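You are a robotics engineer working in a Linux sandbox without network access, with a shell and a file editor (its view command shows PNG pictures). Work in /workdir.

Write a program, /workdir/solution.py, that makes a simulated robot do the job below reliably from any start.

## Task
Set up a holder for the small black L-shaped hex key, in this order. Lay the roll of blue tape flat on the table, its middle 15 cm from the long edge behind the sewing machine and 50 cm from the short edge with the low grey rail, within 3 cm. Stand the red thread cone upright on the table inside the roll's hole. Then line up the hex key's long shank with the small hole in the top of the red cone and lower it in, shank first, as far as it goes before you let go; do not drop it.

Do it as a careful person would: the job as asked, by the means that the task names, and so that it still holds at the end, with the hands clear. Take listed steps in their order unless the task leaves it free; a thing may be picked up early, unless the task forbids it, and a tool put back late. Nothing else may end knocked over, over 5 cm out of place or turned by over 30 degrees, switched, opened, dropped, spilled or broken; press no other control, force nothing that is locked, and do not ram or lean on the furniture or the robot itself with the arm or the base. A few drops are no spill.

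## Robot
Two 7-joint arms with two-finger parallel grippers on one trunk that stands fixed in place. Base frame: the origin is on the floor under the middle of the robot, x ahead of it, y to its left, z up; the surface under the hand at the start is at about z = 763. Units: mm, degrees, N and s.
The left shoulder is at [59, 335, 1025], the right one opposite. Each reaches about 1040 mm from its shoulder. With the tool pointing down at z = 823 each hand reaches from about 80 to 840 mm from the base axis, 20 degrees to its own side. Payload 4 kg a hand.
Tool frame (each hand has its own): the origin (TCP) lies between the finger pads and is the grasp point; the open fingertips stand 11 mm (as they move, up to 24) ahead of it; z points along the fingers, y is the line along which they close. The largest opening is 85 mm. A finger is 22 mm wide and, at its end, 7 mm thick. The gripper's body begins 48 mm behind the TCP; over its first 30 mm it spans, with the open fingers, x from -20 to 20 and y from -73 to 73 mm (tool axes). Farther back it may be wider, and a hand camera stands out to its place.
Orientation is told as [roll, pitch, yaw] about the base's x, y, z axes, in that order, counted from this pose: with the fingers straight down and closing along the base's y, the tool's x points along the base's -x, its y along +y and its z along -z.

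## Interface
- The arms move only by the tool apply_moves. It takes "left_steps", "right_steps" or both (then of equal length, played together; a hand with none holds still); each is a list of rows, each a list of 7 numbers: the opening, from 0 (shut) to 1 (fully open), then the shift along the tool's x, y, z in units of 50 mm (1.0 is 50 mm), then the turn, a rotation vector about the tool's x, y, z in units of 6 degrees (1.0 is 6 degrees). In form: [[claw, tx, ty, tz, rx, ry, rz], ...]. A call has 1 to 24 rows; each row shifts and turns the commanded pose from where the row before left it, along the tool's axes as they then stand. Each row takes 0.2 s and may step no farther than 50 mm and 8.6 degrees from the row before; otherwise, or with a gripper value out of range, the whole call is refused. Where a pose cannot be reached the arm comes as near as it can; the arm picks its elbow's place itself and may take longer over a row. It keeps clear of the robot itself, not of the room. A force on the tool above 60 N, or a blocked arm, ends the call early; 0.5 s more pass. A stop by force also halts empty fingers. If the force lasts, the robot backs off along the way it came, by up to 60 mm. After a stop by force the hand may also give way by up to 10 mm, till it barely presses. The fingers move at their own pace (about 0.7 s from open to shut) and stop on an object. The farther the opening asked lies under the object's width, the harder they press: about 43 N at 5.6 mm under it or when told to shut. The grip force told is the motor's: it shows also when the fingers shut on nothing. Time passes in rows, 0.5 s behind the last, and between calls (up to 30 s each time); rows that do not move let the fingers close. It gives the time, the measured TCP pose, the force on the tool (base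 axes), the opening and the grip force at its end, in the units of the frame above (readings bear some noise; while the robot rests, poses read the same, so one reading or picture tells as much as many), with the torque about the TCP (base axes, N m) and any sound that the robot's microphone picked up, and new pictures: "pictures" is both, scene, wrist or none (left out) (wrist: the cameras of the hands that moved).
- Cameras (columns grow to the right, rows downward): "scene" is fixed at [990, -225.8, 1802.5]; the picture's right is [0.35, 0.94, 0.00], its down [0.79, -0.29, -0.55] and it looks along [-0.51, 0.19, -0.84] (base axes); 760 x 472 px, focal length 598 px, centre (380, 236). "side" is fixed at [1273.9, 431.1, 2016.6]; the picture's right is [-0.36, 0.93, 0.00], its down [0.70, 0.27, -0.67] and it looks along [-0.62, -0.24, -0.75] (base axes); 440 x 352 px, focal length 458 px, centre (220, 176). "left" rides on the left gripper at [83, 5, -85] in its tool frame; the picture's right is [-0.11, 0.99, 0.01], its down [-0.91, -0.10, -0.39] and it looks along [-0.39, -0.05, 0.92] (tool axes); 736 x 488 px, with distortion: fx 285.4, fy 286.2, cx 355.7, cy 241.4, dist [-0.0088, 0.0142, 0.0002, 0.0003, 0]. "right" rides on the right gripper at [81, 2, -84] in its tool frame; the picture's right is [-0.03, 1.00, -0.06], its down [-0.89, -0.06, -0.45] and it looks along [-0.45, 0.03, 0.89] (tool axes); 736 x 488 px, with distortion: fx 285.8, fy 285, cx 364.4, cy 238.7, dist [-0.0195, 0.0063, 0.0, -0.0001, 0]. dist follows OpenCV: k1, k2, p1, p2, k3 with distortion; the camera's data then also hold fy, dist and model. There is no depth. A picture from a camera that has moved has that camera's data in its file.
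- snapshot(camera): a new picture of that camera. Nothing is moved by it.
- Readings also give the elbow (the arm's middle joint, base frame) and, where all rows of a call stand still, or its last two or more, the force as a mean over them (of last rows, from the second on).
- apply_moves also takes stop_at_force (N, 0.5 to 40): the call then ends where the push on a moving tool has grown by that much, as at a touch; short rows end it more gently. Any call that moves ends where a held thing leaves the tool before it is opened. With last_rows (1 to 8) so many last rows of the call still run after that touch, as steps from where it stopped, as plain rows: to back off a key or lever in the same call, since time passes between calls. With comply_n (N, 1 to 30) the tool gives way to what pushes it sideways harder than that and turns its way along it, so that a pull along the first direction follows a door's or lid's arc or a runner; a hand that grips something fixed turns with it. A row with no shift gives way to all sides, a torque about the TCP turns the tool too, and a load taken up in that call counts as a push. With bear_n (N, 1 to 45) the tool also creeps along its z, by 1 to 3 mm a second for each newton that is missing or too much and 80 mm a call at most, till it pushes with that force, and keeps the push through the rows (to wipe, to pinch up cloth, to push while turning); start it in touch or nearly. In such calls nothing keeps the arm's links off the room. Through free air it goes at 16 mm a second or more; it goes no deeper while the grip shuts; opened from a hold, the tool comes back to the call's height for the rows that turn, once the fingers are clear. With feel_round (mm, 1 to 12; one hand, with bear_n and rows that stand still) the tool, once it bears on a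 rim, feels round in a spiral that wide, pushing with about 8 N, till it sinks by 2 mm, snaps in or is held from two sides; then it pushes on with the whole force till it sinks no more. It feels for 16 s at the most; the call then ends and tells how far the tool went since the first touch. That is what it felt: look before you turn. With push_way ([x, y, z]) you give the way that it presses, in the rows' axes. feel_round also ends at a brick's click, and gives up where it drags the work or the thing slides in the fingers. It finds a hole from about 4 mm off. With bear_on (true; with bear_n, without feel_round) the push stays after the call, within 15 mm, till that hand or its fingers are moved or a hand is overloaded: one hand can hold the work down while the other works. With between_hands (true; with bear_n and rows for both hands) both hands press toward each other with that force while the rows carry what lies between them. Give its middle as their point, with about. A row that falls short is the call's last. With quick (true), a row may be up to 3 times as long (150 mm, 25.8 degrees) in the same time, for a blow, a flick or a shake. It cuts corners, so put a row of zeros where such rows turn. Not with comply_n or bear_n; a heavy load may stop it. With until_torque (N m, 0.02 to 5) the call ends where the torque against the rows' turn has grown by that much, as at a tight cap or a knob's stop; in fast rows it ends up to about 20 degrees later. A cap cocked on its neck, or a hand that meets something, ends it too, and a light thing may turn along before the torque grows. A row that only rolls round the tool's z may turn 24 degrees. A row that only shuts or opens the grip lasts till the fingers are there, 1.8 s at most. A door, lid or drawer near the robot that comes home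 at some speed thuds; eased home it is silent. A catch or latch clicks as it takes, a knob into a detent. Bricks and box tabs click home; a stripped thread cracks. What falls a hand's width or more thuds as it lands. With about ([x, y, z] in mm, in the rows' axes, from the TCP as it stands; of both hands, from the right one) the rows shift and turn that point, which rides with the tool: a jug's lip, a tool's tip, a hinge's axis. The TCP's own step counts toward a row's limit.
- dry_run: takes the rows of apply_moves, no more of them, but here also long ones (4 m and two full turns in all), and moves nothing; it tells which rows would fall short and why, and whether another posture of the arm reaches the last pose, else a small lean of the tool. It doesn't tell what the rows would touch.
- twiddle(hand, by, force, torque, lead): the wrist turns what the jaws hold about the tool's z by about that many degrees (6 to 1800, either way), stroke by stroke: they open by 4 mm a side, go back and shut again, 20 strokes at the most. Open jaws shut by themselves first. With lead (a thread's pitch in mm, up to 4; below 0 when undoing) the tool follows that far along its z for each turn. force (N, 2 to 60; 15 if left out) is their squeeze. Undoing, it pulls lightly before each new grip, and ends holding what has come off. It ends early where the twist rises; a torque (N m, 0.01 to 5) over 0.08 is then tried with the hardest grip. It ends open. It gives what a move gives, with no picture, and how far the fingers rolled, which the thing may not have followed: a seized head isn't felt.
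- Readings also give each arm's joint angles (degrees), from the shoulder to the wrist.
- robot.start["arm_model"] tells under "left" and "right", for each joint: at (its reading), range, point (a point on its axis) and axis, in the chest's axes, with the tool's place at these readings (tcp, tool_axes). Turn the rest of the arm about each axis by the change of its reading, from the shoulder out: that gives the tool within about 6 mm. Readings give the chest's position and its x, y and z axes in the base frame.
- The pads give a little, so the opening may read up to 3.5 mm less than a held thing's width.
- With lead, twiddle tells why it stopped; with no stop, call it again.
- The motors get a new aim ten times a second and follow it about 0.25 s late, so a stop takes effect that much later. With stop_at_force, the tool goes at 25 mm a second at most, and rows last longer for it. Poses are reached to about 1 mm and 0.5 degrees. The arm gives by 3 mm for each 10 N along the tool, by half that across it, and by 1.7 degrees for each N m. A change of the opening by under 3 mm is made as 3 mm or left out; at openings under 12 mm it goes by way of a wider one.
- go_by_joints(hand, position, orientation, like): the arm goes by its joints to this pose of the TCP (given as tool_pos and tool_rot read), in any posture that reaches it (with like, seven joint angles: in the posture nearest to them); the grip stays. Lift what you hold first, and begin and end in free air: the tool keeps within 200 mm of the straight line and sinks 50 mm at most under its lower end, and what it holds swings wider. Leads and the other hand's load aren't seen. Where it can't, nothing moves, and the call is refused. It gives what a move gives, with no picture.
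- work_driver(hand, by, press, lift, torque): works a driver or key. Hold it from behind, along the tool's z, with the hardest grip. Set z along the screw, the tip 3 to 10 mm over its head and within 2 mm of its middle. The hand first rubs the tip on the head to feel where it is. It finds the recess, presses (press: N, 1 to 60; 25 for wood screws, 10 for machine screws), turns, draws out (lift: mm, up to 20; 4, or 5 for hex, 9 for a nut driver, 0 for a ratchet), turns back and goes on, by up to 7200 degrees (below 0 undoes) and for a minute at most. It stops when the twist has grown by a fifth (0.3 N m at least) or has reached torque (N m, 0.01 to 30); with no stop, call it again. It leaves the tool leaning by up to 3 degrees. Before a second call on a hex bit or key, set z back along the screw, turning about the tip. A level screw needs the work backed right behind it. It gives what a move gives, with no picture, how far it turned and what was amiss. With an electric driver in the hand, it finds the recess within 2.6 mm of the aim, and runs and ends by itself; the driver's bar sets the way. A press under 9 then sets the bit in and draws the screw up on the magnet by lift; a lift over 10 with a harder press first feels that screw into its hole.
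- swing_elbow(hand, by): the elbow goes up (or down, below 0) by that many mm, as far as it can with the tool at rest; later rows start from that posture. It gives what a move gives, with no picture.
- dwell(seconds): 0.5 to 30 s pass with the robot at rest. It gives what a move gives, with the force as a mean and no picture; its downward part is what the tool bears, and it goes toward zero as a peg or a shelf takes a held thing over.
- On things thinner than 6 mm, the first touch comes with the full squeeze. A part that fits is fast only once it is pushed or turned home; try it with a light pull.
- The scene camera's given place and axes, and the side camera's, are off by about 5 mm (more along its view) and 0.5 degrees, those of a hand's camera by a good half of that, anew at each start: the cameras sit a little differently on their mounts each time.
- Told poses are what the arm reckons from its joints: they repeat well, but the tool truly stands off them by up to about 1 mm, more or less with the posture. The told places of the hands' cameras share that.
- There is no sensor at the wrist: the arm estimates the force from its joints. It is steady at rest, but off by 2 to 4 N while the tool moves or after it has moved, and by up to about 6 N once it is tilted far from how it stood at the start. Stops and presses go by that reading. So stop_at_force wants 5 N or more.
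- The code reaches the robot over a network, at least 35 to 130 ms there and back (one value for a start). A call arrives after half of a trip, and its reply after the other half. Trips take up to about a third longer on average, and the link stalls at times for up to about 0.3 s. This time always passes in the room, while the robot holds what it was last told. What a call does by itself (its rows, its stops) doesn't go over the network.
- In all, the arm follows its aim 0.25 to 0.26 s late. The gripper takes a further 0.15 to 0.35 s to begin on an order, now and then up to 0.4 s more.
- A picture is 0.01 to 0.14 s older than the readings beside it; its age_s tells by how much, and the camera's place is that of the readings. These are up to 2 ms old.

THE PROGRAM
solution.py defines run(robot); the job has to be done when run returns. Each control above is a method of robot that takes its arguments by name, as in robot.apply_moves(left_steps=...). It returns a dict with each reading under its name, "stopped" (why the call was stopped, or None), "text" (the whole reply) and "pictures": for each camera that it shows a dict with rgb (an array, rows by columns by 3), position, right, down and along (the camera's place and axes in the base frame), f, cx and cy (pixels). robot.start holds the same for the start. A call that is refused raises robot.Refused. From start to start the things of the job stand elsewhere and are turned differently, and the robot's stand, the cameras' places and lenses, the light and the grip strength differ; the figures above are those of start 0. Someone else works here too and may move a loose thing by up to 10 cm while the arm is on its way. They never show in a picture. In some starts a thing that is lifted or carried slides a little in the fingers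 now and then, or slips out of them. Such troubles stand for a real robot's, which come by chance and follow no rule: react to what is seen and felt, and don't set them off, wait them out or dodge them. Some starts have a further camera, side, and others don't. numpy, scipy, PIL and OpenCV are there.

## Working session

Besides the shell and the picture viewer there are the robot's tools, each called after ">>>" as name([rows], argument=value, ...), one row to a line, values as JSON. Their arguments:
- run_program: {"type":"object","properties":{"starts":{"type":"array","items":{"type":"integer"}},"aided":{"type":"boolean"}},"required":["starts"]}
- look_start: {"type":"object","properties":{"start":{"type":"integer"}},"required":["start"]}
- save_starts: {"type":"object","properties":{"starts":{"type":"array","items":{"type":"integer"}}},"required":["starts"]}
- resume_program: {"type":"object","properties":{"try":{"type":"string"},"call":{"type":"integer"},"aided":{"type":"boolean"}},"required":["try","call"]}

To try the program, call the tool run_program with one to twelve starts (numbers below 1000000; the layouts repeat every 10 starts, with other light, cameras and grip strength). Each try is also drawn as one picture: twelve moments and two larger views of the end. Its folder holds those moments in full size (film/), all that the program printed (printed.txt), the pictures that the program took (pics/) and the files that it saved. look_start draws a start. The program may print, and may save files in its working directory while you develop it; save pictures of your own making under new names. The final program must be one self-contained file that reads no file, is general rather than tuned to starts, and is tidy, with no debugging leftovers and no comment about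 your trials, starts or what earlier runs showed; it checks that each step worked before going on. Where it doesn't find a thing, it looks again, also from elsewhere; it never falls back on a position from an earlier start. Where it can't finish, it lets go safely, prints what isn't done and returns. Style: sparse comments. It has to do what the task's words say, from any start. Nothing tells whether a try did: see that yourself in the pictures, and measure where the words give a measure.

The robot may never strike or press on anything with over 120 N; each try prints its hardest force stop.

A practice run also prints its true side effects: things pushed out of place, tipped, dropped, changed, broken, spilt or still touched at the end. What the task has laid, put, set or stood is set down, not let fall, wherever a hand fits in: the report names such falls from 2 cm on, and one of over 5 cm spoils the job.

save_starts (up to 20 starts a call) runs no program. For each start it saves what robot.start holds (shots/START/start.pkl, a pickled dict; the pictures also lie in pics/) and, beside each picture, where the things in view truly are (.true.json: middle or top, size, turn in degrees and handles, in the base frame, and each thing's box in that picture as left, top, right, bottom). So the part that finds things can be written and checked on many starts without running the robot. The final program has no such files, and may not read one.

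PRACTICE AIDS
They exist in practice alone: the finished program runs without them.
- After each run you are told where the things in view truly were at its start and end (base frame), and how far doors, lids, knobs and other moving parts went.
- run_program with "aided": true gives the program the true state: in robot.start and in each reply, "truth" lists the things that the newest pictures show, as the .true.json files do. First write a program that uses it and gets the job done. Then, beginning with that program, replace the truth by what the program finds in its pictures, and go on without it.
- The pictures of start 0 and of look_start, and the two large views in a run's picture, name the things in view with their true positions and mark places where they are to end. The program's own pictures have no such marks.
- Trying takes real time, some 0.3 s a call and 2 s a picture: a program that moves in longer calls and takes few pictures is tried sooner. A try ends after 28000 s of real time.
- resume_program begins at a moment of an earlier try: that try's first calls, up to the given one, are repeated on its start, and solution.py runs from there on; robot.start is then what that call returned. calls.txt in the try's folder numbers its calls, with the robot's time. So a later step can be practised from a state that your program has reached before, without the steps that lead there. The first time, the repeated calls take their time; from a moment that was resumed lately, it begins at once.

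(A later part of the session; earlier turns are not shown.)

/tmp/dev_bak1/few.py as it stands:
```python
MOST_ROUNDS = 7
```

```bash
cd /workdir; cat dev/tail.py dev/few.py; grep -n -A4 "== slide_key" runs/020_start16/dev.txt | cut -c1-150; grep "hex key at" runs/020_start16/dev.txt | grep "locate 2" | cut -c1-120
```

```text
# ======== development harness
import pickle, time, traceback
np.set_printoptions(precision=1, suppress=True, linewidth=200)
_out = open('dev.txt', 'w')
def say(*a): print(*a, file=_out, flush=True)
TRUTH = {}
class Spy:
    def __init__(s, robot):
        s.r, s.start, s.Refused, s.log, s.n = robot, robot.start, robot.Refused, [], 0
        s.note('start', {}, robot.start)
    def note(s, name, kw, o):
        q = dict(o); q['pictures'] = {c: {k: v for k, v in p.items() if k != 'rgb'} for c, p in (o.get('pictures') or {}).items()}
        s.log.append((name, kw, q))
        t = o.get('truth') or []
        if isinstance(t, dict): t = t.get('things') or [x for v in t.values() for x in (v['things'] if isinstance(v, dict) else v)]
        for x in t: TRUTH[x['name']] = x
        if name in ('apply_moves', 'go_by_joints'):
            h = kw.get('hand') or ('left' if 'left_steps' in kw else 'right')
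            say('   #%d' % s.n, name[:5], h, 't', o['time'], np.array(o[h + '_tool_pos']), 'F', o[h + '_ft_force'], 'w', o[h + '_grip_width'], o[h + '_grasp_force'], 'q', np.array(o[h + '_joint angles']).round(), ('dq %.0f' % abs(np.subtract(kw['like'], o[h + '_joint angles'])).max()) if 'like' in kw else '', (o['stopped'] or '')[:140])
    def __getattr__(s, name):
        def f(**kw):
            s.n += 1
            try: o = getattr(s.r, name)(**kw)
            except s.Refused as e:
                s.log.append((name, kw, str(e))); say('   #%d REFUSED' % s.n, name, e); raise
            s.note(name, kw, o)
            return o
        return f
def err(t):
    n = {Roll: 'masking tape', Cone: 'red thread cone', Key: 'hex key'}[type(t)]
    c = t.origin + 46 * t.shank + 16.5 * t.arm if isinstance(t, Key) else (t.origin + t.top) / 2
    txt = '%s at %s size %s tilt %.1f' % (t.NAME, c, t.size, angle(t.shank, -UP) if isinstance(t, Key) else angle(t.axis, UP))
    if n in TRUTH: txt += '  ERR %s true tilt %s size %s' % (c - TRUTH[n]['centre'], TRUTH[n]['tilt'], TRUTH[n]['size'][0])
    return txt
def wrap(cls, name, after):
    f = getattr(cls, name)
    def g(self, *a, **k):
        r = f(self, *a, **k); after(self, r, *a); return r
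    setattr(cls, name, g)
def before(cls, name):
    f = getattr(cls, name)
    def g(self, *a, **k):
        say('==', name); return f(self, *a, **k)
    setattr(cls, name, g)
def table_err(job, r):
    say('table', job.goal, job.table.inward * 100)
    if "table's back leaf" in TRUTH:
        leaf = TRUTH["table's back leaf"]; U = heading(leaf['yaw'])
        say('goal ERR', job.goal - (leaf['top'] - 110 * U + 11 * np.cross(U, UP)), [(a.mount, a.mount_share) for a in job.arms])
wrap(Job, 'locate', lambda j, r, kind, views, *a: say(' locate', len(views), err(r) if r else kind.NAME + ' NONE'))
wrap(Thing, 'in_hand', lambda t, r, v, pose: say(' hold', err(r[0]), 'shares', ['%.2f' % x for x in r[1]], 'moved', (r[0].origin - t.origin) @ pose[1], Rotation.from_matrix(r[0].axes @ t.axes.T).as_rotvec(degrees=True) @ pose[1]))
wrap(Job, 'roll_in', lambda j, r, *a: say(' roll_in', err(j.things[Roll])))
wrap(Job, 'cone_in', lambda j, r, *a: say(' cone_in', err(j.things[Cone])))
wrap(Job, 'close_in', lambda j, r, arm, kind, *a: say(' close_in', r, err(j.things[kind])))
wrap(Job, 'key_is_seated', lambda j, r, *a: say(' seated', r))
wrap(Arm, 'feel', lambda a, r, *x: say(' feel short %.1f' % r))
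wrap(Job, 'find_table', table_err)
def edge_err(job, r, view, near):
    txt = ' edge %.1f' % job.table.edge
    if "table's back leaf" in TRUTH:
        leaf = TRUTH["table's back leaf"]; V = np.cross(heading(leaf['yaw']), UP)
        txt += ' ERR %.1f' % ((job.table.point(job.table.local(near)[0], job.table.edge) - leaf['top']) @ V + 139)
    if Key in job.things:
        k = job.things[Key]; txt += ' key U %.0f footing %.1f askew %.1f' % (job.table.local(k.origin)[0], job.table.local(k.origin)[1] - job.table.edge, turn_between(k.arm, -job.table.inward))
    say(txt)
wrap(Job, 'edge_in', edge_err)
for n in ('survey', 'lay_roll', 'stand_cone', 'insert_key', 'put_aside', 'recover', 'lower_key', 'release_key', 'set_down', 'slide_key', 'pick_up'): before(Job, n)
_init = Setback.__init__
def _sb(self, m): say('!! SETBACK', m); Exception.__init__(self, m)
Setback.__init__ = _sb
_run = run
def run(robot):
    spy = Spy(robot); t = time.process_time()
    try: _run(spy)
    finally:
        pickle.dump(spy.log, open('log.pkl', 'wb')); say('cpu', time.process_time() - t)
MOST_ROUNDS = 10
104:== slide_key
105-   #76 apply left t 138.1 [ 297.7 -165.   778.8] F [6.0, 0.5, 9.0] w 0.0 17.0 q [ 51.  52. -24.  84.  25.  49. -65.]  
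106-   #77 apply left t 139.8 [ 253.3 -166.2  778.7] F [6.5, 1.1, 8.5] w 0.0 17.0 q [ 51.  52. -30.  87.  31.  50. -46.]  
107-   #79 apply left t 141.6 [ 250.2 -165.6  884.6] F [0.8, 0.6, 0.0] w 0.0 17.4 q [ 50.  43. -34.  81.  25.  63. -41.]  
108- locate 1 hex key NONE
--
131:== slide_key
132-   #95 apply right t 185.0 [ 316.  -208.6  778.3] F [5.7, -0.8, 7.9] w 0.0 17.2 q [ -13.   43.  -55.  136. -111.  -37.  -49.]  
133-   #96 apply right t 188.8 [ 253.8 -148.3  778.4] F [2.4, -4.3, 7.1] w 0.0 16.9 q [  -1.   50.  -66.  138. -106.  -46.   12.]  
134-   #98 apply right t 190.4 [ 253.4 -146.8  886.1] F [0.5, 0.4, 0.4] w 0.0 16.9 q [ -16.   40.  -88.  130. -132.  -59.   33.]  
135- locate 1 hex key NONE
--
158:== slide_key
159-   #114 apply right t 237.6 [ 316.6 -175.2  778.1] F [4.2, -1.8, 8.1] w 0.0 13.1 q [  -8.   46.  -57.  133. -112.  -40.  -34.]  
160-   #115 apply right t 240.6 [ 255.3 -147.5  778.2] F [5.5, -2.2, 9.2] w 0.0 13.1 q [  -1.   50.  -66.  138. -106.  -46.   12.]  
161-   #117 apply right t 242.3 [ 253.3 -147.8  885.4] F [-0.4, -0.2, -0.1] w 0.0 13.1 q [ -16.   39.  -88.  130. -132.  -59.   33.]  
162- locate 1 hex key NONE
--
185:== slide_key
186-!! SETBACK there is no way to move the hex key
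187-== recover
188-== survey
189-   #133 apply right t 289.3 [ 426.  -227.   984.9] F [0.2, 0.3, -1.5] w 0.0 16.6 q [ -22.   20.  -50.  102. -163.  -66.  -89.]  
--
208:== slide_key
209-!! SETBACK there is no way to move the hex key
210-== recover
211-== survey
212-   #147 apply right t 331.5 [ 425.6 -227.2  983.9] F [-0.1, -0.1, 0.4] w 0.0 17.0 q [ -22.   20.  -51.  102. -163.  -66.  -90.]  
--
231:== slide_key
232-   #161 apply right t 374.2 [ 292.1 -150.8  778.1] F [0.1, -3.4, 11.9] w 0.0 17.3 q [ 39.  30.   2. 135.  -4.  16. -29.]  
233-   #162 apply right t 376.8 [256.4 -86.8 778.2] F [0.8, -6.7, 9.3] w 0.0 17.1 q [ 64.  31.  17. 132. -26.  20. -71.]  
234-   #164 apply right t 378.4 [255.6 -86.5 886.1] F [0.3, 1.2, -1.3] w 0.0 17.2 q [ 76.  15.  30. 125. -11.  42. -84.]  
235- locate 1 hex key NONE
--
258:== slide_key
259-   #180 apply right t 420.5 [ 291.8 -150.5  778.3] F [2.3, -3.8, 9.4] w 0.0 15.4 q [ 40.  30.   2. 135.  -4.  15. -29.]  
260-   #181 apply right t 423.1 [256.1 -88.  778.1] F [1.0, -3.0, 9.9] w 0.0 15.5 q [ 64.  31.  17. 132. -26.  20. -70.]  
261-   #183 apply right t 424.7 [255.5 -86.9 886.5] F [-0.8, 0.7, -1.0] w 0.0 16.0 q [ 76.  15.  30. 125. -11.  42. -84.]  
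262- locate 1 hex key NONE
--
285:== slide_key
286-   #199 apply right t 464.0 [ 294.6 -182.8  778.2] F [3.1, -5.8, 11.6] w 0.0 15.8 q [ 51.  30.  25. 138. -42.  18.  15.]  
287-   #200 apply right t 466.6 [ 253.6 -127.8  778.4] F [0.6, -5.8, 8.9] w 0.0 15.6 q [ 75.  33.  39. 138. -55.  25. -35.]  
288-   #202 apply right t 468.3 [ 252.9 -126.6  885.8] F [0.3, -0.5, -0.3] w 0.0 16.0 q [ 98.  18.  64. 131. -23.  44. -64.]  
289- locate 1 hex key NONE
 locate 2 hex key at [ 462.1 -204.1  753.2] size [ 93.8 -34.3] tilt 90.0  ERR [ 1.1 -0.1 -2.8] true tilt 0 size 95.0
 locate 2 hex key at [ 461.8 -204.6  755.5] size [ 93.7 -33.9] tilt 90.0  ERR [ 0.8 -0.6 -0.5] true tilt 0 size 95.0
 locate 2 hex key at [ 461.8 -204.7  755.5] size [ 93.7 -33.9] tilt 90.0  ERR [ 0.8 -0.7 -0.5] true tilt 0 size 95.0
 locate 2 hex key at [ 461.8 -204.7  755.5] size [ 93.6 -33.9] tilt 90.0  ERR [ 0.8 -0.7 -0.5] true tilt 0 size 95.0
 locate 2 hex key at [ 458.9 -200.1  755.5] size [ 93.7 -34.3] tilt 90.0  ERR [-0.1 -1.1 -0.5] true tilt 0 size 95.0
 locate 2 hex key at [ 446.6 -191.3  755.5] size [ 93.5 -34.5] tilt 90.0  ERR [ 0.6 -0.3 -0.5] true tilt 0 size 95.0
 locate 2 hex key at [ 447.9 -189.8  755.5] size [ 93.7 -34.2] tilt 90.0  ERR [ 0.9 -0.8 -0.5] true tilt 0 size 95.0
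 locate 2 hex key at [ 447.7 -190.1  755.5] size [ 93.2 -34.3] tilt 90.0  ERR [ 0.7 -1.1 -0.5] true tilt 0 size 95.0
 locate 2 hex key at [ 447.7 -189.9  755.5] size [ 93.7 -34. ] tilt 90.0  ERR [ 0.7 -0.9 -0.5] true tilt 0 size 95.0
 locate 2 hex key at [ 446.8 -188.9  755.5] size [ 93.7 -34.1] tilt 90.0  ERR [ 0.8 -0.9 -0.5] true tilt 0 size 95.0
 locate 2 hex key at [ 447.4 -189.4  755.5] size [ 93.3 -34.3] tilt 90.0  ERR [ 0.4 -1.4 -0.5] true tilt 0 size 95.0
```

```bash
cd /workdir; awk '/== insert_key/{f=1} f' runs/020_start11/dev.txt | cut -c1-160 | head -110
```

```text
== insert_key
   #61 go_by right t 106.4 [ 420.5 -127.5  981.2] F [0.6, 0.1, 0.1] w 84.8 0.1 q [ 29.  18.   0.  97.  -0.  65. -84.] dq 1 
   #62 apply right t 108.3 [ 421.  -127.5  898.4] F [0.0, 0.2, -0.7] w 0.0 59.9 q [ 30.  24.   0. 105.   0.  50. -85.]  
 locate 1 hex key at [ 439.7 -128.7  753. ] size [94.1 34.5] tilt 90.0  ERR [26.7 18.3  0. ] true tilt 0 size 95.0
 edge 0.9 ERR -3.3 key U 270 footing -0.4 askew 100.6
   #64 apply right t 109.6 [ 419.8 -128.9  827.7] F [0.1, -0.5, -1.1] w 0.0 59.7 q [ 30.  31.   1. 111.  -0.  38. -84.]  
 locate 1 hex key at [ 413.8 -149.3  753. ] size [ 91.8 -34.3] tilt 90.0  ERR [ 0.8 -2.3  0. ] true tilt 0 size 95.0
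 edge 1.2 ERR -3.0 key U 270 footing 1.7 askew -79.1
   #66 apply right t 110.5 [ 421.6 -130.5  827.2] F [-0.1, 0.3, -0.6] w 0.0 59.1 q [ 29.  31.   1. 111.  -0.  38. -84.]  
   #67 apply right t 111.5 [ 421.4 -131.5  792.3] F [-0.8, -0.5, -0.1] w 0.0 60.1 q [ 29.  36.   0. 112.  -1.  33. -83.]  
   #68 apply right t 114.7 [ 421.8 -131.5  778.3] F [-0.8, 0.1, 0.2] w 0.0 70.7 q [ 30.  37.   1. 112.  -1.  30. -84.]  stopped in row 13 (right hand): the forc
 feel short 8.1
 close_in True hex key at [ 414.  -149.3  753.1] size [ 91.  -34.1] tilt 90.0  ERR [ 1.  -2.3  0.1] true tilt 0 size 95.0
== slide_key
   #70 apply right t 119.0 [ 504.4 -148.4  775.2] F [-4.3, -0.8, 9.5] w 0.0 59.5 q [  37.   44.   23.  100.  -25.   41. -135.]  
   #71 apply right t 120.6 [ 504.6 -150.   880.9] F [-0.3, -0.2, -0.7] w 0.0 59.3 q [  40.   35.   28.   95.  -19.   56. -139.]  
 locate 1 hex key at [ 468.7 -138.1  753. ] size [92.5 34.2] tilt 90.0  ERR [-0.3 -1.1  0. ] true tilt 180 size 95.0
 edge 0.8 ERR -3.5 key U 293 footing 26.3 askew 110.8
   #73 apply right t 122.6 [ 504.8 -150.1  981.5] F [0.2, -0.2, -1.3] w 0.0 58.8 q [  42.   28.   31.   85.  -15.   71. -143.]  
   #74 go_by right t 124.7 [ 439.6 -104.8  981.6] F [0.1, -0.1, 0.3] w 0.0 59.3 q [  32.   21.    1.   92.   -0.   66. -141.] dq 1 
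   #75 apply right t 125.9 [ 439.9 -104.7  897.3] F [-0.3, 0.0, -0.4] w 0.0 58.9 q [  32.   27.    2.  100.   -1.   52. -140.]  
 locate 1 hex key at [ 468.4 -138.2  753. ] size [92.9 34.5] tilt 90.0  ERR [-0.6 -1.2  0. ] true tilt 180 size 95.0
 edge 0.5 ERR -3.7 key U 293 footing 26.4 askew 110.9
   #77 apply right t 127.2 [ 439.8 -104.6  828.5] F [-0.6, -0.3, -0.6] w 0.0 59.3 q [  32.   34.    2.  105.   -2.   41. -140.]  
 locate 1 hex key at [ 468.7 -137.6  753. ] size [92.8 34.6] tilt 90.0  ERR [-0.3 -0.6  0. ] true tilt 180 size 95.0
 edge 0.5 ERR -3.7 key U 293 footing 26.2 askew 110.9
   #79 apply right t 128.2 [ 440.3 -104.9  826.5] F [-1.1, 0.5, -0.3] w 0.0 59.2 q [  32.   34.    2.  105.   -2.   41. -139.]  
   #80 apply right t 129.2 [ 440.  -104.1  793.6] F [-0.4, -1.7, 0.7] w 0.0 59.2 q [  31.   38.    1.  106.   -2.   36. -140.]  
   #81 apply right t 132.6 [ 440.2 -104.9  778.3] F [0.0, -1.9, 0.5] w 0.0 59.0 q [  32.   39.    2.  107.   -2.   34. -140.]  stopped in row 14 (right hand): t
 feel short 8.1
 close_in True hex key at [ 468.6 -137.4  753.1] size [92.9 34.6] tilt 90.0  ERR [-0.4 -0.4  0.1] true tilt 180 size 95.0
== slide_key
   #83 apply right t 138.1 [ 448.1 -168.3  778.2] F [-1.1, 1.7, 8.6] w 0.0 71.1 q [  8.  40. -21. 111.  25.  33. -67.]  
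   #84 apply right t 140.7 [ 454.6 -108.3  778.1] F [-0.9, -2.8, 9.7] w 0.0 70.7 q [ 12.  44. -26. 104.  29.  39. -54.]  
   #86 apply right t 142.3 [ 453.  -108.6  883.9] F [-0.6, -0.6, 0.2] w 0.0 59.2 q [  8.  33. -32.  99.  21.  53. -48.]  
 locate 1 hex key at [ 476.9 -142.6  753. ] size [92.7 33.9] tilt 90.0  ERR [ 1.9 -0.6  0. ] true tilt 180 size 95.0
 edge 1.1 ERR -3.1 key U 291 footing 35.1 askew 106.0
   #88 apply right t 143.9 [ 453.4 -108.8  981.9] F [-0.5, -0.8, -0.2] w 0.0 59.1 q [  5.  27. -35.  90.  16.  69. -43.]  
   #89 go_by right t 149.3 [ 445.7 -112.2  981.1] F [-0.8, -0.6, -0.7] w 0.0 59.2 q [  30.   22.    1.   92.   -0.   67. -135.] dq 1 
   #90 apply right t 150.4 [ 445.2 -112.2  898.4] F [-0.1, -0.8, -0.5] w 0.0 59.3 q [  30.   27.    1.  100.   -1.   53. -135.]  
 locate 1 hex key at [ 475.4 -143.8  753. ] size [93.  34.4] tilt 90.0  ERR [ 0.4 -1.8  0. ] true tilt 180 size 95.0
 edge 0.9 ERR -3.4 key U 290 footing 35.0 askew 106.2
   #92 apply right t 151.8 [ 444.4 -112.7  828.2] F [-0.3, -0.2, 0.0] w 0.0 58.8 q [  30.   34.    2.  105.   -2.   41. -134.]  
 locate 1 hex key at [ 475.3 -143.6  753. ] size [92.8 34.7] tilt 90.0  ERR [ 0.3 -1.6  0. ] true tilt 180 size 95.0
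 edge 0.9 ERR -3.3 key U 290 footing 34.8 askew 106.2
   #94 apply right t 152.7 [ 444.1 -112.6  826.4] F [-0.6, -0.6, -0.1] w 0.0 59.2 q [  30.   34.    2.  105.   -2.   40. -134.]  
   #95 apply right t 153.7 [ 443.9 -112.7  792.7] F [-1.8, 0.2, 1.0] w 0.0 59.3 q [  31.   38.    2.  106.   -2.   36. -134.]  
   #96 apply right t 157.0 [ 444.3 -112.7  778.5] F [-1.1, -0.2, 1.1] w 0.0 71.1 q [  31.   40.    2.  107.   -2.   34. -133.]  stopped in row 14 (right hand): 
 feel short 8.3
 close_in True hex key at [ 475.3 -143.7  753.3] size [92.2 34.7] tilt 90.0  ERR [-0.7 -1.7  0.3] true tilt 180 size 95.0
== slide_key
   #98 apply right t 162.5 [ 467.3 -133.9  778. ] F [0.7, 1.0, 9.5] w 0.0 70.6 q [ 10.  43. -24. 105.  28.  37. -50.]  
   #99 apply right t 163.9 [ 439.8 -122.2  778.1] F [1.2, -2.9, 8.6] w 0.0 71.0 q [ 13.  42. -24. 108.  27.  36. -53.]  
   #101 apply right t 165.5 [ 438.2 -122.3  883.8] F [-0.5, -1.0, -1.3] w 0.0 59.1 q [  8.  31. -30. 103.  19.  52. -46.]  
 locate 1 hex key at [ 473.6 -147.3  753. ] size [92.6 34. ] tilt 90.0  ERR [ 0.6 -0.3  0. ] true tilt 180 size 95.0
 edge 0.5 ERR -3.7 key U 282 footing 37.0 askew 101.8
   #103 apply right t 167.3 [ 437.9 -122.2  980.6] F [0.1, -0.5, -2.0] w 0.0 59.0 q [  5.  24. -34.  93.  14.  67. -42.]  
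   #104 go_by right t 172.5 [ 440.2 -119.   981.5] F [-1.4, -0.4, -0.4] w 0.0 59.5 q [  29.   21.    1.   93.   -0.   66. -130.] dq 1 
   #105 apply right t 173.7 [ 439.9 -119.4  897.8] F [-1.2, -1.5, -1.0] w 0.0 59.2 q [  30.   26.    1.  102.   -0.   52. -130.]  
 locate 1 hex key at [ 472.5 -148.7  753. ] size [92.9 34.3] tilt 90.0  ERR [-0.5 -1.7  0. ] true tilt 180 size 95.0
 edge 0.7 ERR -3.5 key U 281 footing 36.9 askew 102.2
   #107 apply right t 175.0 [ 439.3 -120.   828. ] F [-1.6, -0.6, 1.0] w 0.0 59.4 q [  30.   33.    2.  106.   -1.   41. -129.]  
 locate 1 hex key at [ 472.4 -148.7  753. ] size [92.6 34.5] tilt 90.0  ERR [-0.6 -1.7  0. ] true tilt 180 size 95.0
 edge 1.0 ERR -3.2 key U 281 footing 36.5 askew 102.2
   #109 apply right t 175.9 [ 439.2 -120.2  827.2] F [-1.0, -0.8, 0.5] w 0.0 59.1 q [  30.   33.    2.  106.   -2.   40. -130.]  
   #110 apply right t 176.9 [ 439.1 -120.1  792.7] F [-1.1, -1.2, 0.4] w 0.0 59.1 q [  30.   37.    2.  108.   -2.   34. -130.]  
   #111 apply right t 180.1 [ 439.6 -120.   778.2] F [-0.2, -0.7, 0.8] w 0.0 71.4 q [  30.   39.    2.  109.   -2.   32. -129.]  stopped in row 13 (right hand):
 feel short 8.0
 close_in True hex key at [ 472.2 -148.   753. ] size [92.9 34.5] tilt 90.0  ERR [-0.8 -1.   0. ] true tilt 180 size 95.0
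== slide_key
   #113 apply right t 185.6 [ 438.2 -147.7  778.1] F [-1.0, 2.6, 9.9] w 0.0 70.9 q [  9.  41. -24. 111.  28.  34. -51.]  
   #114 apply right t 186.9 [ 439.9 -122.3  778.1] F [-0.8, -2.5, 6.5] w 0.0 70.9 q [ 12.  42. -24. 108.  27.  36. -52.]  
   #116 apply right t 188.6 [ 439.3 -122.2  884. ] F [-0.1, 0.3, 0.0] w 0.0 58.9 q [  8.  31. -30. 102.  19.  52. -46.]  
 locate 1 hex key at [ 474.  -150.8  753. ] size [92.6 34. ] tilt 90.0  ERR [1.  0.2 0. ] true tilt 180 size 95.0
 edge 0.6 ERR -3.6 key U 279 footing 39.8 askew 100.5
   #118 apply right t 190.2 [ 440.  -123.1  981.7] F [-0.4, 0.2, -0.6] w 0.0 59.1 q [  5.  24. -34.  93.  14.  68. -41.]  
   #119 go_by right t 195.3 [ 440.1 -123.6  981.9] F [-0.9, 0.4, -1.5] w 0.0 59.6 q [  29.   20.    0.   94.   -0.   66. -128.] dq 1 
   #120 apply right t 196.7 [ 439.6 -123.1  897.4] F [0.1, -0.4, 0.2] w 0.0 59.3 q [  29.   26.    1.  102.   -0.   52. -129.]  
 locate 1 hex key at [ 473.3 -151.9  753. ] size [92.9 34.4] tilt 90.0  ERR [ 0.3 -0.9  0. ] true tilt 180 size 95.0
 edge 0.9 ERR -3.3 key U 278 footing 39.7 askew 100.7
   #122 apply right t 198.0 [ 439.  -124.   828.6] F [-0.1, -0.1, 0.0] w 0.0 59.2 q [  29.   33.    1.  107.   -1.   40. -128.]  
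 locate 1 hex key at [ 472.9 -151.9  753. ] size [92.8 34.5] tilt 90.0  ERR [-0.1 -0.9  0. ] true tilt 180 size 95.0
 edge 1.0 ERR -3.2 key U 278 footing 39.4 askew 100.9
   #124 apply right t 199.0 [ 438.9 -124.   826.2] F [-0.3, -1.1, -0.3] w 0.0 59.6 q [  29.   33.    1.  107.   -1.   40. -128.]  
   #125 apply right t 199.9 [ 438.4 -124.7  792.4] F [-0.2, 0.4, -0.2] w 0.0 59.3 q [  29.   37.    2.  108.   -2.   35. -127.]  
   #126 apply right t 203.1 [ 439.2 -124.4  778.3] F [-1.3, -0.2, 0.8] w 0.0 70.5 q [  30.   39.    2.  109.   -2.   32. -127.]  stopped in row 13 (right hand):
 feel short 8.1
 close_in True hex key at [ 472.5 -151.6  753.1] size [92.9 34.5] tilt 90.0  ERR [-0.5 -0.6  0.1] true tilt 180 size 95.0
== slide_key
   #128 apply right t 208.6 [ 470.6 -126.6  778.1] F [-0.7, 0.0, 10.6] w 0.0 70.9 q [ 10.  44. -24. 103.  26.  39. -49.]  
   #129 apply right t 210.0 [ 441.8 -121.   778.1] F [2.9, -1.4, 8.4] w 0.0 70.7 q [ 14.  42. -22. 108.  26.  36. -52.]  
   #131 apply right t 211.7 [ 439.  -121.7  883.8] F [-1.0, -1.2, -0.9] w 0.0 59.1 q [  9.  31. -28. 102.  18.  52. -45.]  
 locate 1 hex key at [ 475.3 -151.8  753. ] size [92.6 34.1] tilt 90.0  ERR [1.3 0.2 0. ] true tilt 180 size 95.0
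 edge 0.9 ERR -3.3 key U 277 footing 41.5 askew 98.7
   #133 apply right t 213.2 [ 439.  -121.6  981.8] F [-0.9, -0.5, -1.6] w 0.0 59.6 q [  6.  24. -32.  93.  14.  68. -41.]  
   #134 go_by right t 218.3 [ 440.6 -126.   981. ] F [-0.8, 0.2, -1.6] w 0.0 59.3 q [  28.   20.   -0.   94.    0.   66. -127.] dq 0 
   #135 apply right t 219.4 [ 440.1 -124.7  898.4] F [0.0, -0.7, -0.8] w 0.0 59.3 q [  28.   26.   -0.  102.    0.   52. -127.]  
 locate 1 hex key at [ 474.  -153.5  753. ] size [92.9 34.3] tilt 90.0  ERR [-0.  -1.5  0. ] true tilt 180 size 95.0
 edge 1.2 ERR -3.0 key U 276 footing 41.3 askew 99.1
   #137 apply right t 220.8 [ 438.8 -127.1  827.8] F [0.1, -1.1, -0.5] w 0.0 59.5 q [  28.   33.    0.  107.   -1.   40. -126.]  
 locate 1 hex key at [ 474.  -152.7  753. ] size [92.9 34.6] tilt 90.0  ERR [ 0.  -0.7  0. ] true tilt 180 size 95.0
 edge 0.9 ERR -3.3 key U 276 footing 41.1 askew 99.0
   #139 apply right t 221.7 [ 439.1 -125.5  827.5] F [-0.2, -0.2, -0.1] w 0.0 59.7 q [  29.   33.    1.  107.   -0.   40. -127.]  
   #140 apply right t 222.8 [ 439.6 -126.7  792.8] F [0.5, -1.1, 0.3] w 0.0 58.9 q [  29.   37.    1.  109.   -1.   34. -126.]  
   #141 apply right t 226.2 [ 440.1 -126.3  778.3] F [0.7, -1.6, 0.8] w 0.0 59.5 q [  29.   39.    1.  109.   -1.   32. -126.]  stopped in row 14 (right hand): 
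 feel short 8.1
 close_in True hex key at [ 474.  -151.2  753.2] size [93.3 34.6] tilt 90.0  ERR [-1.  -0.2  0.2] true tilt 180 size 95.0
== slide_key
   #143 apply right t 231.7 [ 472.6 -124.1  778.2] F [1.3, 1.9, 6.7] w 0.0 70.6 q [ 11.  44. -24. 103.  26.  38. -49.]  
   #144 apply right t 233.1 [ 442.9 -120.4  778.2] F [2.7, -0.5, 9.2] w 0.0 69.9 q [ 13.  42. -23. 108.  26.  35. -52.]  
```

```bash
cd /workdir; ls dev dev/v1; grep -n -i -B2 -A28 "def pick_up\|def pinch" dev/v1/p6_job.py | head -120; cat dev/x_drag.py; cat dev/res.sh
```

```text
dev:
build.sh
common.py
e1.py
e2.py
ed.py
few.py
kin0.py
lib0.py
m1.png
m2.png
m3.png
mont.py
p1_base.py
p2_view.py
p3_things.py
p4_kin.py
p5_arms.py
p6_job.py
pk.py
res.sh
t1.py
t2.py
t3.py
t_bias.py
t_cal.py
t_cam.py
t_cam2.py
t_dbg.py
t_find.py
t_fing.py
t_fp.py
t_key.py
t_kin.py
t_plan.py
t_prof.py
t_trk.py
tail.py
v1
view0.py
x_drag.py
x_grip.py
z.png
zoom.py

dev/v1:
p1_base.py
p2_view.py
p3_things.py
p4_kin.py
p5_arms.py
p6_job.py
def _run(robot):
    rd = dict(robot.start)
    arm = Arm.__new__(Arm); arm.robot, arm.side, arm.readings, arm.opening, arm.load = robot, 'right', rd, 20.0, None
    arm.mount, arm.mount_share = np.zeros(3), 0.6
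    z = arm.pose[0][2] - 23.7
    table = Table(np.array([100., -700, z]), np.array([1., 0, 0]))
    arm.move(shifted(arm.pose, 100 * UP)); arm.grip(85.0); arm.look(); arm.grip(20.0)
    S = {}
    def see():
        arm.opening = 30.0
        arm.move((level(arm.pose[0]) + UP * (z + 95), arm.pose[1]))
        S['key'] = locate_key([arm.look()], table, arm.pose[0]); return S['key']
    def down(p, way, opening):
        arm.opening = opening
        grasp = backed((p - 1.5 * UP, downward(way * np.sign(way @ arm.pose[1][:, 0]), 0)), tip_reach(opening))
        arm.move(shifted(grasp, 40 * UP)); arm.move(shifted(grasp, 12 * UP)); arm.move(shifted(grasp, 11 * UP)); arm.feel(shifted(grasp, -8 * UP), 1.5, 14)
        S['h'] = arm.pose[0][2] - grasp[0][2]
    def top(s): k = S['key']; down(k.origin + s * k.shank, k.shank, 0.0)
    def diag(o=8): k = S['key']; down(k.origin + 6 * k.shank + 6 * k.arm, unit(k.shank + k.arm), o)
    def cage(s): k = S['key']; down(k.origin + s * k.shank, k.shank, 20.0); arm.grip(7.5)
    see(); home = HOME(S['key'].origin)
    rng = np.random.default_rng(1)
    for rep in range(REPS):
      for name in NAMES:
        key = S['key']; eval(name); p0 = arm.pose
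        by = level(home - key.origin) + 25 * heading(rng.uniform(0, 360)); turn = 40 * (-1) ** (rep * len(NAMES) + NAMES.index(name))
        if 'cage' in name:
            t = (turn_between(p0[1][:, 1], by) + 90) % 180 - 90; f = spin(UP * t) @ p0[1]
            poses = [(p0[0], f), (p0[0] + by, f), (p0[0] + by, spin(UP * turn) @ p0[1])]
        else: poses = [(p0[0] + by, spin(UP * turn) @ p0[1])]
        st = arm.follow([p0] * 3 + route([p0, *poses], 10), bear_n=BEAR)
        F = arm.reading('ft_force'); want = key.carried(p0, arm.pose); dz = arm.pose[0][2] - p0[0][2]
        got = see()
        if not got: say('R LOST'); return
        say('R', '-', name, '| h%.1f dz%.1f' % (S['h'], dz), 'by', by[:2], 'F', F, 'err', ((got.origin - want.origin) @ np.array([want.shank, want.arm]).T), 'turn %d err %.0f' % (turn, turn_between(want.shank, got.shank)), (st or '')[:80])
#!/bin/sh
d=$(ls -d /workdir/runs/* | tail -${2:-1} | head -1)
echo $d; grep '^R' $d/dev.txt | sort -s -k3,3 -b | awk '{n=$3; if(n!=p) print "## " n; p=n; $1="";$3="";$4=""; print}' | cut -c1-${1:-150}
```

```bash
cd /workdir; awk '/== insert_key/{f=1} f' runs/017_start11/dev.txt | cut -c1-170 | head -40; cat dev/x_grip.py; ls runs
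```

```text
== insert_key
   #67 go_by right t 115.1 [ 420.7 -127.9  981.8] F [-1.2, -0.5, -0.7] w 85.3 0.1 q [ 30.  18.   1.  98.   0.  65. -84.] dq 1 
   #68 apply right t 116.7 [ 420.5 -127.   894.8] F [-0.3, 0.9, 1.6] w 20.4 0.1 q [ 30.  25.   1. 106.  -1.  50. -84.]  
 locate 1 hex key at [ 439.8 -129.   753.1] size [94.1 34.5] tilt 90.0  ERR [26.8 18.   0.1] true tilt 0 size 95.0
   #70 apply right t 118.2 [ 420.3 -129.2  825.1] F [-0.1, -0.4, 0.4] w 20.4 0.1 q [ 29.  31.   1. 111.  -1.  37. -83.]  
 locate 1 hex key at [ 413.2 -149.   753.1] size [ 92.2 -34.5] tilt 90.0  ERR [ 0.2 -2.   0.1] true tilt 0 size 95.0
   #72 apply right t 119.2 [ 420.7 -130.   824.1] F [-0.3, -0.9, 0.0] w 20.4 0.1 q [ 30.  32.   1. 111.  -1.  37. -84.]  
   #73 apply right t 120.1 [ 420.7 -130.5  789.7] F [-1.4, 0.2, 1.3] w 20.4 0.1 q [ 29.  36.   1. 112.  -1.  32. -83.]  
   #74 apply right t 123.4 [ 420.6 -130.9  775.5] F [-1.2, -0.3, 0.8] w 20.4 0.1 q [ 30.  38.   1. 113.  -2.  30. -83.]  stopped in row 13 (right hand): the force on the 
 feel short 8.2
 close_in True hex key at [ 413.8 -149.6  753.3] size [ 91.3 -34.5] tilt 90.0  ERR [ 0.8 -2.6  0.3] true tilt 0 size 95.0
   #76 apply right t 125.3 [ 420.6 -130.9  775.6] F [-1.3, -0.5, 0.8] w 4.8 0.0 q [ 30.  38.   1. 113.  -2.  30. -83.]  
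   #77 apply right t 126.0 [ 420.6 -130.9  775.5] F [-2.6, -1.4, 7.2] w 4.8 0.1 q [ 30.  38.   1. 113.  -2.  30. -83.]  
   #78 apply right t 127.5 [ 420.6 -131.1  775.5] F [-1.8, -0.1, 0.5] w 0.0 63.6 q [ 30.  38.   1. 113.  -2.  30. -83.]  stopped in row 2 (right hand): the force on the t
   #79 apply right t 128.6 [ 421.  -130.8  794.7] F [-0.9, 0.3, -1.1] w 0.0 64.5 q [ 30.  35.   1. 112.  -2.  33. -83.]  
   #80 apply right t 130.2 [ 421.  -130.8  794.6] F [-0.8, 0.4, -1.0] w 19.9 0.1 q [ 30.  35.   1. 112.  -2.  33. -83.]  
   #81 apply right t 131.7 [ 420.1 -130.6  895.2] F [-0.1, -2.0, 0.1] w 19.9 0.0 q [ 30.  24.   2. 106.  -1.  50. -83.]  
 locate 1 hex key at [ 417.4 -141.3  753.1] size [91.6 34.5] tilt 90.0  ERR [ 9.4  6.7 15.1] true tilt 109 size 95.0
   #83 apply right t 133.2 [ 420.7 -131.4  981.8] F [-0.3, -0.6, -1.4] w 19.9 0.1 q [ 31.  18.   3.  98.  -1.  65. -84.]  
   #84 go_by right t 134.6 [ 397.3 -145.8  981.6] F [-0.1, 0.8, -0.4] w 19.9 0.1 q [ 29.  14.   0. 102.  -0.  63. -72.] dq 0 
   #85 apply right t 135.7 [ 398.8 -145.6  895.3] F [-0.1, -0.2, -0.7] w 19.9 0.0 q [ 29.  22.   0. 111.  -0.  48. -72.]  
 locate 1 hex key at [ 417.4 -139.3  753.1] size [92.8 34.5] tilt 90.0  ERR [14.4 13.7 16.1] true tilt 79 size 95.0
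   #87 apply right t 137.1 [ 398.7 -143.9  824.9] F [-1.0, 0.2, 0.2] w 19.9 0.1 q [ 29.  29.   1. 116.  -1.  35. -72.]  
 locate 1 hex key at [ 417.2 -140.8  753.1] size [91.6 34.5] tilt 90.0  ERR [10.2  8.2 16.1] true tilt 100 size 95.0
   #89 apply right t 138.0 [ 397.7 -144.7  823.5] F [-0.2, -0.1, -0.3] w 19.9 0.1 q [ 30.  29.   1. 116.  -0.  34. -72.]  
   #90 apply right t 138.9 [ 397.8 -145.2  790.2] F [-0.3, 0.5, -0.4] w 19.9 0.1 q [ 29.  34.   1. 117.  -1.  29. -72.]  
   #91 apply right t 142.2 [ 397.7 -145.   775.5] F [-1.8, -0.1, -0.2] w 19.9 0.2 q [ 29.  36.   1. 118.  -1.  27. -71.]  stopped in row 13 (right hand): the force on the
 feel short 8.2
 close_in True hex key at [ 418.7 -139.7  753.3] size [91.3 35.1] tilt 90.0  ERR [13.7 10.3 16.3] true tilt 91 size 95.0
   #93 apply right t 143.9 [ 397.7 -145.   775.6] F [-1.2, 0.4, -0.4] w 4.0 0.0 q [ 29.  36.   1. 118.  -1.  27. -71.]  
   #94 apply right t 144.6 [ 397.8 -144.9  775.5] F [-2.5, -0.6, 6.4] w 4.0 0.1 q [ 29.  36.   1. 118.  -1.  27. -71.]  
   #95 apply right t 146.4 [ 398.3 -144.6  775.6] F [-1.7, -0.2, 7.2] w 2.7 75.2 q [ 29.  36.   1. 118.  -1.  26. -71.]  
   #96 apply right t 147.6 [ 397.  -145.6  790.5] F [-0.8, -0.7, -0.8] w 2.7 75.5 q [ 29.  34.   1. 118.  -1.  29. -71.]  
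 hold hex key at [ 417.1 -140.9  767.2] size [91.3 35.1] tilt 90.0  ERR [13.1 10.1 15.2] true tilt 91 size 95.0 shares ['0.61'] moved [-0.2 -0.2  0.9] [-0.1  0.   0.6]
== put_aside
   #98 apply right t 148.9 [ 406.5 -175.2  791.2] F [-1.5, -0.1, -1.2] w 0.0 64.2 q [ 25.  33.   2. 118.  -4.  28. -72.]  stopped in row 4 (right hand): the held thing le
!! SETBACK the right hand did not get where it was sent: stopped in row 4 (right hand): the held thing left the tool; the commanded pose is now the measured one
== recover
   #99 apply right t 150.4 [ 406.7 -175.3  791.1] F [-1.6, -0.3, -0.8] w 19.9 0.2 q [ 25.  33.   2. 118.  -4.  28. -72.]  
   #100 apply right t 151.8 [ 406.2 -175.9  836.1] F [0.3, -0.6, -1.4] w 19.9 0.0 q [ 26.  27.   3. 116.  -3.  36. -73.]  
def _run(robot):
    rd = dict(robot.start)
    arm = Arm.__new__(Arm); arm.robot, arm.side, arm.readings, arm.opening, arm.load = robot, 'right', rd, 20.0, None
    MOUNT = [0.5, -0.9, 3.0] if arm.pose[0][2] > 780 else [2.8, 2.7, 4.6]
    arm.mount, arm.mount_share = np.array(MOUNT), 1.0
    z = arm.pose[0][2] - 23.7
    table = Table(np.array([100., -700, z]), np.array([1., 0, 0]))
    out = []; S = {}
    def st(tag): out.append('%s z%.1f w%.1f g%.0f F%.0f%s' % (tag, arm.pose[0][2] - S['p0'][0][2], arm.reading('grip_width'), arm.reading('grasp_force'), arm.reading('ft_force')[2], ' STOP' + ('60' if 'limit' in rd['stopped'] else '') if rd['stopped'] else ''))
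    def press(d): arm.follow([shifted(arm.pose, -d * UP)])
    def g(o): arm.grip(o); st('g%g' % o)
    def ramp(os, **kw):
        arm.opening = os[-1]; arm.call(robot.apply_moves, right_steps=[[o / 85, 0, 0, 0, 0, 0, 0] for o in os], **kw); st('ramp')
    def at(along=30.5, lean=0, roll=0, yaw=0, shank=False):
        key = S['key']
        p, way = (key.origin + along * key.shank, key.shank * np.sign(key.shank[0])) if shank else (key.origin + along * key.arm, -key.arm)
        f = downward(way, lean) @ spin([roll, 0, yaw])
        grasp = backed((p + UP * (0.19 * abs(lean) + 0.3 * abs(roll) - 1.5), f), 23.7)
        arm.move(shifted(grasp, 30 * UP)); arm.move(shifted(grasp, 9 * UP)); arm.feel(shifted(grasp, -8 * UP), 1.5, 11)
        S['p0'] = arm.pose
    def across(off=0):
        key = S['key']; W = S['W'] = abs(key.size[1]) + 1.6
        p = key.origin + (W / 2 - 1.6) * key.arm - off * key.shank
        f = downward(key.shank * np.sign(key.shank[0]), 0)
        arm.opening = W + 8
        grasp = backed((p - UP * 1.5, f), tip_reach(W + 8))
        arm.move(shifted(grasp, 30 * UP)); arm.move(shifted(grasp, 9 * UP)); arm.feel(shifted(grasp, -8 * UP), 1.5, 11)
        S['p0'] = arm.pose; out.append('W%.1f' % W)
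    def corner():
        key = S['key']; d = unit(key.arm + key.shank); w = np.cross(d, UP)
        f = downward(w * np.sign(w @ -key.arm), 0)
        arm.opening = 22
        grasp = backed((key.origin + 7 * d - UP * 1.5, f), tip_reach(22))
        arm.move(shifted(grasp, 30 * UP)); arm.move(shifted(grasp, 9 * UP)); arm.feel(shifted(grasp, -8 * UP), 1.5, 11)
        S['p0'] = arm.pose
    def gw(under): g(round(S['W'] - under, 1))
    def creep(first, step, wide=0):
        o = first
        while o > 1.5:
            if wide or o == first: arm.grip(o + (wide or 3.2))
            arm.grip(o); out.append('%.1f>%.1f%s' % (o, arm.reading('grip_width'), '!' if rd['stopped'] else ''))
            if arm.reading('grasp_force') > 3 or arm.pose[0][2] - S['p0'][0][2] > 1.5: break
            o -= step
        st('end')
    home = None
    for rep in range(REPS):
      for name in NAMES:
        arm.move(shifted(arm.pose, 48 * UP))
        key = S['key'] = locate_key([arm.look()], table, arm.pose[0])
        if not key:
            arm.move(shifted(arm.pose, 90 * UP)); key = S['key'] = locate_key([arm.look()], table, arm.pose[0])
        if not key: say('R LOST'); return
        home = key.origin + ([80, -50, 0] if MOUNT[0] > 1 else [-60, 0, 0]) if home is None else home
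        out.clear()
        try: eval(name)
        except Setback: arm.grip(20.0); continue
        p0 = S['p0']
        arm.follow(line(arm.pose, shifted(p0, 14 * UP), 7)); st('lift')
        def ok(): return arm.reading('grip_width') > 0.5 and arm.reading('grasp_force') > 3
        if ok():
            p1 = shifted(p0, level(home - key.origin))
            arm.follow(line(arm.pose, shifted(p1, 8 * UP), 5) + [shifted(p1, 8 * UP)] * HOLD); st('hold')
        say('R', 'OK  ' if ok() else 'FAIL', name, '|', ' | '.join(out))
        if ok(): arm.follow(line(arm.pose, shifted(p1, 1.5 * UP), 7))
        arm.grip(20.0)
REPS, HOLD = 3, 12
002_start0
003_start0
003_start6
005_start6
006_start0
006_start1
006_start6
007_start1
007_start2
007_start3
007_start4
008_start4
009_start4
010_start1
011_start4
012_start4
013_start1
014_start1
015_start1
016_start1
017_start11
017_start12
017_start15
017_start17
017_start18
017_start19
018_start4
019_start1
020_start11
020_start16
020_start25
020_start4
```

```bash
cd /workdir; grep '^R' runs/018_start4/dev.txt | grep cage | cut -c1-150; grep '^R' runs/019_start1/dev.txt | grep cage | cut -c1-150; grep -n "cage" -B8 runs/019_start1/dev.txt | head -30 | cut -c1-140; cat dev/t_key.py; sed -n 1,30p dev/t_plan.py
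```

```text
R - cage(34) | h-0.2 dz0.0 by [-10.2  21.5] F [-1.  -2.4  6.3] err [2.9 5. ] turn 40 err 10 
R - cage(34) | h-0.4 dz0.0 by [-9.6 -5.1] F [ 0.9 -0.6  9.4] err [ 0.5 -4.7] turn -40 err -7 
R - cage(34) | h-0.0 dz-0.4 by [ -4.4 -25.5] F [-1.1  0.7  9.4] err [-0.  -0.7] turn 40 err -0 
src=open('dev/t_plan.py').read(); exec(src[:src.index('def show')])
def prep(s):
    job=mkjob(s); th=job.things
    th[Roll]=th[Roll].set_at(job.goal); th[Cone]=th[Cone].set_at(job.goal); return job
def story(job):
    tb=job.table; take=job.take_key; out=[]; t=time.time()
    for _ in range(4):
        key=job.things[Key]; out.append('(%.0f,%.0f,%.0f)'%(*tb.local(key.origin)[:2],turn_between(key.arm,-tb.inward)))
        for name,e in (('take',take),('edge',job.key_to_edge),('aside',job.free_key(tb.point(next(job.edge_places(key),500),0)))):
            p=job.plan(key,e)
            if p: break
        else: out.append('NONE'); break
        arm,g,q=p; out.append(name+':'+arm.side[0]+'/'*(g[1][2,2]>-0.99).item())
        if e is take: break
        sp=job.space(arm,Key,job.rests[job.other(arm)][1]); q1=sp.track(q,route([job.aloft(g),g])); load=key.carried(g,NOWHERE)
        for way,end in sp.ways(g,load,e.endings(key,g)):
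            if sp.track(q1,way+route(end)) is not None: break
        P=np.array([w[0] for w in way]); out.append('len%.0f gap%.0f'%(norm(np.diff(P,axis=0)).sum(),sp.hand_gaps(way,3,load).min()))
        job.things[Key]=load.carried(NOWHERE,end[-1])
    return ' '.join(out)+' %.0fs'%(time.time()-t)
if __name__=='__main__':
  N=int(sys.argv[1])
  for s in map(int,sys.argv[2:]):
    job=prep(s); tb=job.table; k0=job.things[Key]; rng=np.random.default_rng(s)
    for n in range(N):
        k=replace(k0,size=k0.size*[1,(-1)**n])
        while n>1:
            k=k.set_at(tb.point(rng.uniform(100,680),rng.uniform(25,380)),rng.uniform(-180,180))
            if norm(level(k.points-job.goal)).min()>62 and tb.local(k.origin)[1]>0 and cKDTree(job.clutter).query(k.points)[0].min()>5: break
        job.things[Key]=k
        print(s,story(job),flush=True)
exec(open('dev/common.py').read())
class R: pass
def mkjob(s):
    r=R(); r.start=start(s); job=Job(r)
    job.table,job.things=true_things(truth(s))
    def travel(arm,pose,joints): arm.readings[arm.side+'_joint angles']=joints
    job.travel=travel
    for a in job.arms: job.park(a)
    job.clutter=locate_clutter([a.first_view for a in job.arms],job.table,job.things.values())
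    return job
def show(job,name,thing,grasps,endings):
    t=time.time(); p=job.plan(thing,grasps,endings); t=time.time()-t
    if not p: print('   ',name,'NONE %.1fs'%t); return None
    arm,g,q=p; sp=job.space(arm,type(thing),job.rests[job.other(arm)][1]); lifted=shifted(g,UP*thing.LIFT); q1=sp.track(q,route([job.aloft(g),g,lifted])); load=thing.carried(g,NOWHERE)
    for way,end in sp.ways(lifted,load,endings(thing,g)):
        q2=sp.track(q1,way+route(end))
        if q2 is not None: break
    B=np.column_stack([job.table.along,job.table.inward,UP]); P=np.array([w[0] for w in way])
    print('   ',name,arm.side,'%.1fs'%t,'x',(g[1][:,0]@B).round(1),'-> x',(end[-1][1][:,0]@B).round(1),'z',(end[-1][1][:,2]@B).round(1),'len %.0f/%.0f maxh %.0f gap %.0f'%(norm(np.diff(P,axis=0)).sum(),norm(P[0]-P[-1]),P[:,2].max()-g[0][2],sp.hand_gaps(way,load.WIDTH,load).min()),q1.round(),q2.round(),flush=True)
    return p
if __name__=='__main__':
  for s in (map(int,sys.argv[1:]) if sys.argv[1:] else range(10)):
    job=mkjob(s); th=job.things
    print(s,'rests',[(job.table.local(p[0]).round(),q.round()) for p,q in job.rests.values()],len(job.clutter))
    show(job,'roll',th[Roll],th[Roll].grasps(),partial(job.onto,[job.goal]))
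    th[Roll]=th[Roll].set_at(job.goal)
    show(job,'cone',th[Cone],th[Cone].grasps(),partial(job.onto,[job.goal]))
    th[Cone]=th[Cone].set_at(job.goal)
    show(job,'key ',th[Key],th[Key].arm_grasps(),job.into_cone) or show(job,'keyaside',th[Key],th[Key].grasps(),job.aside)
```

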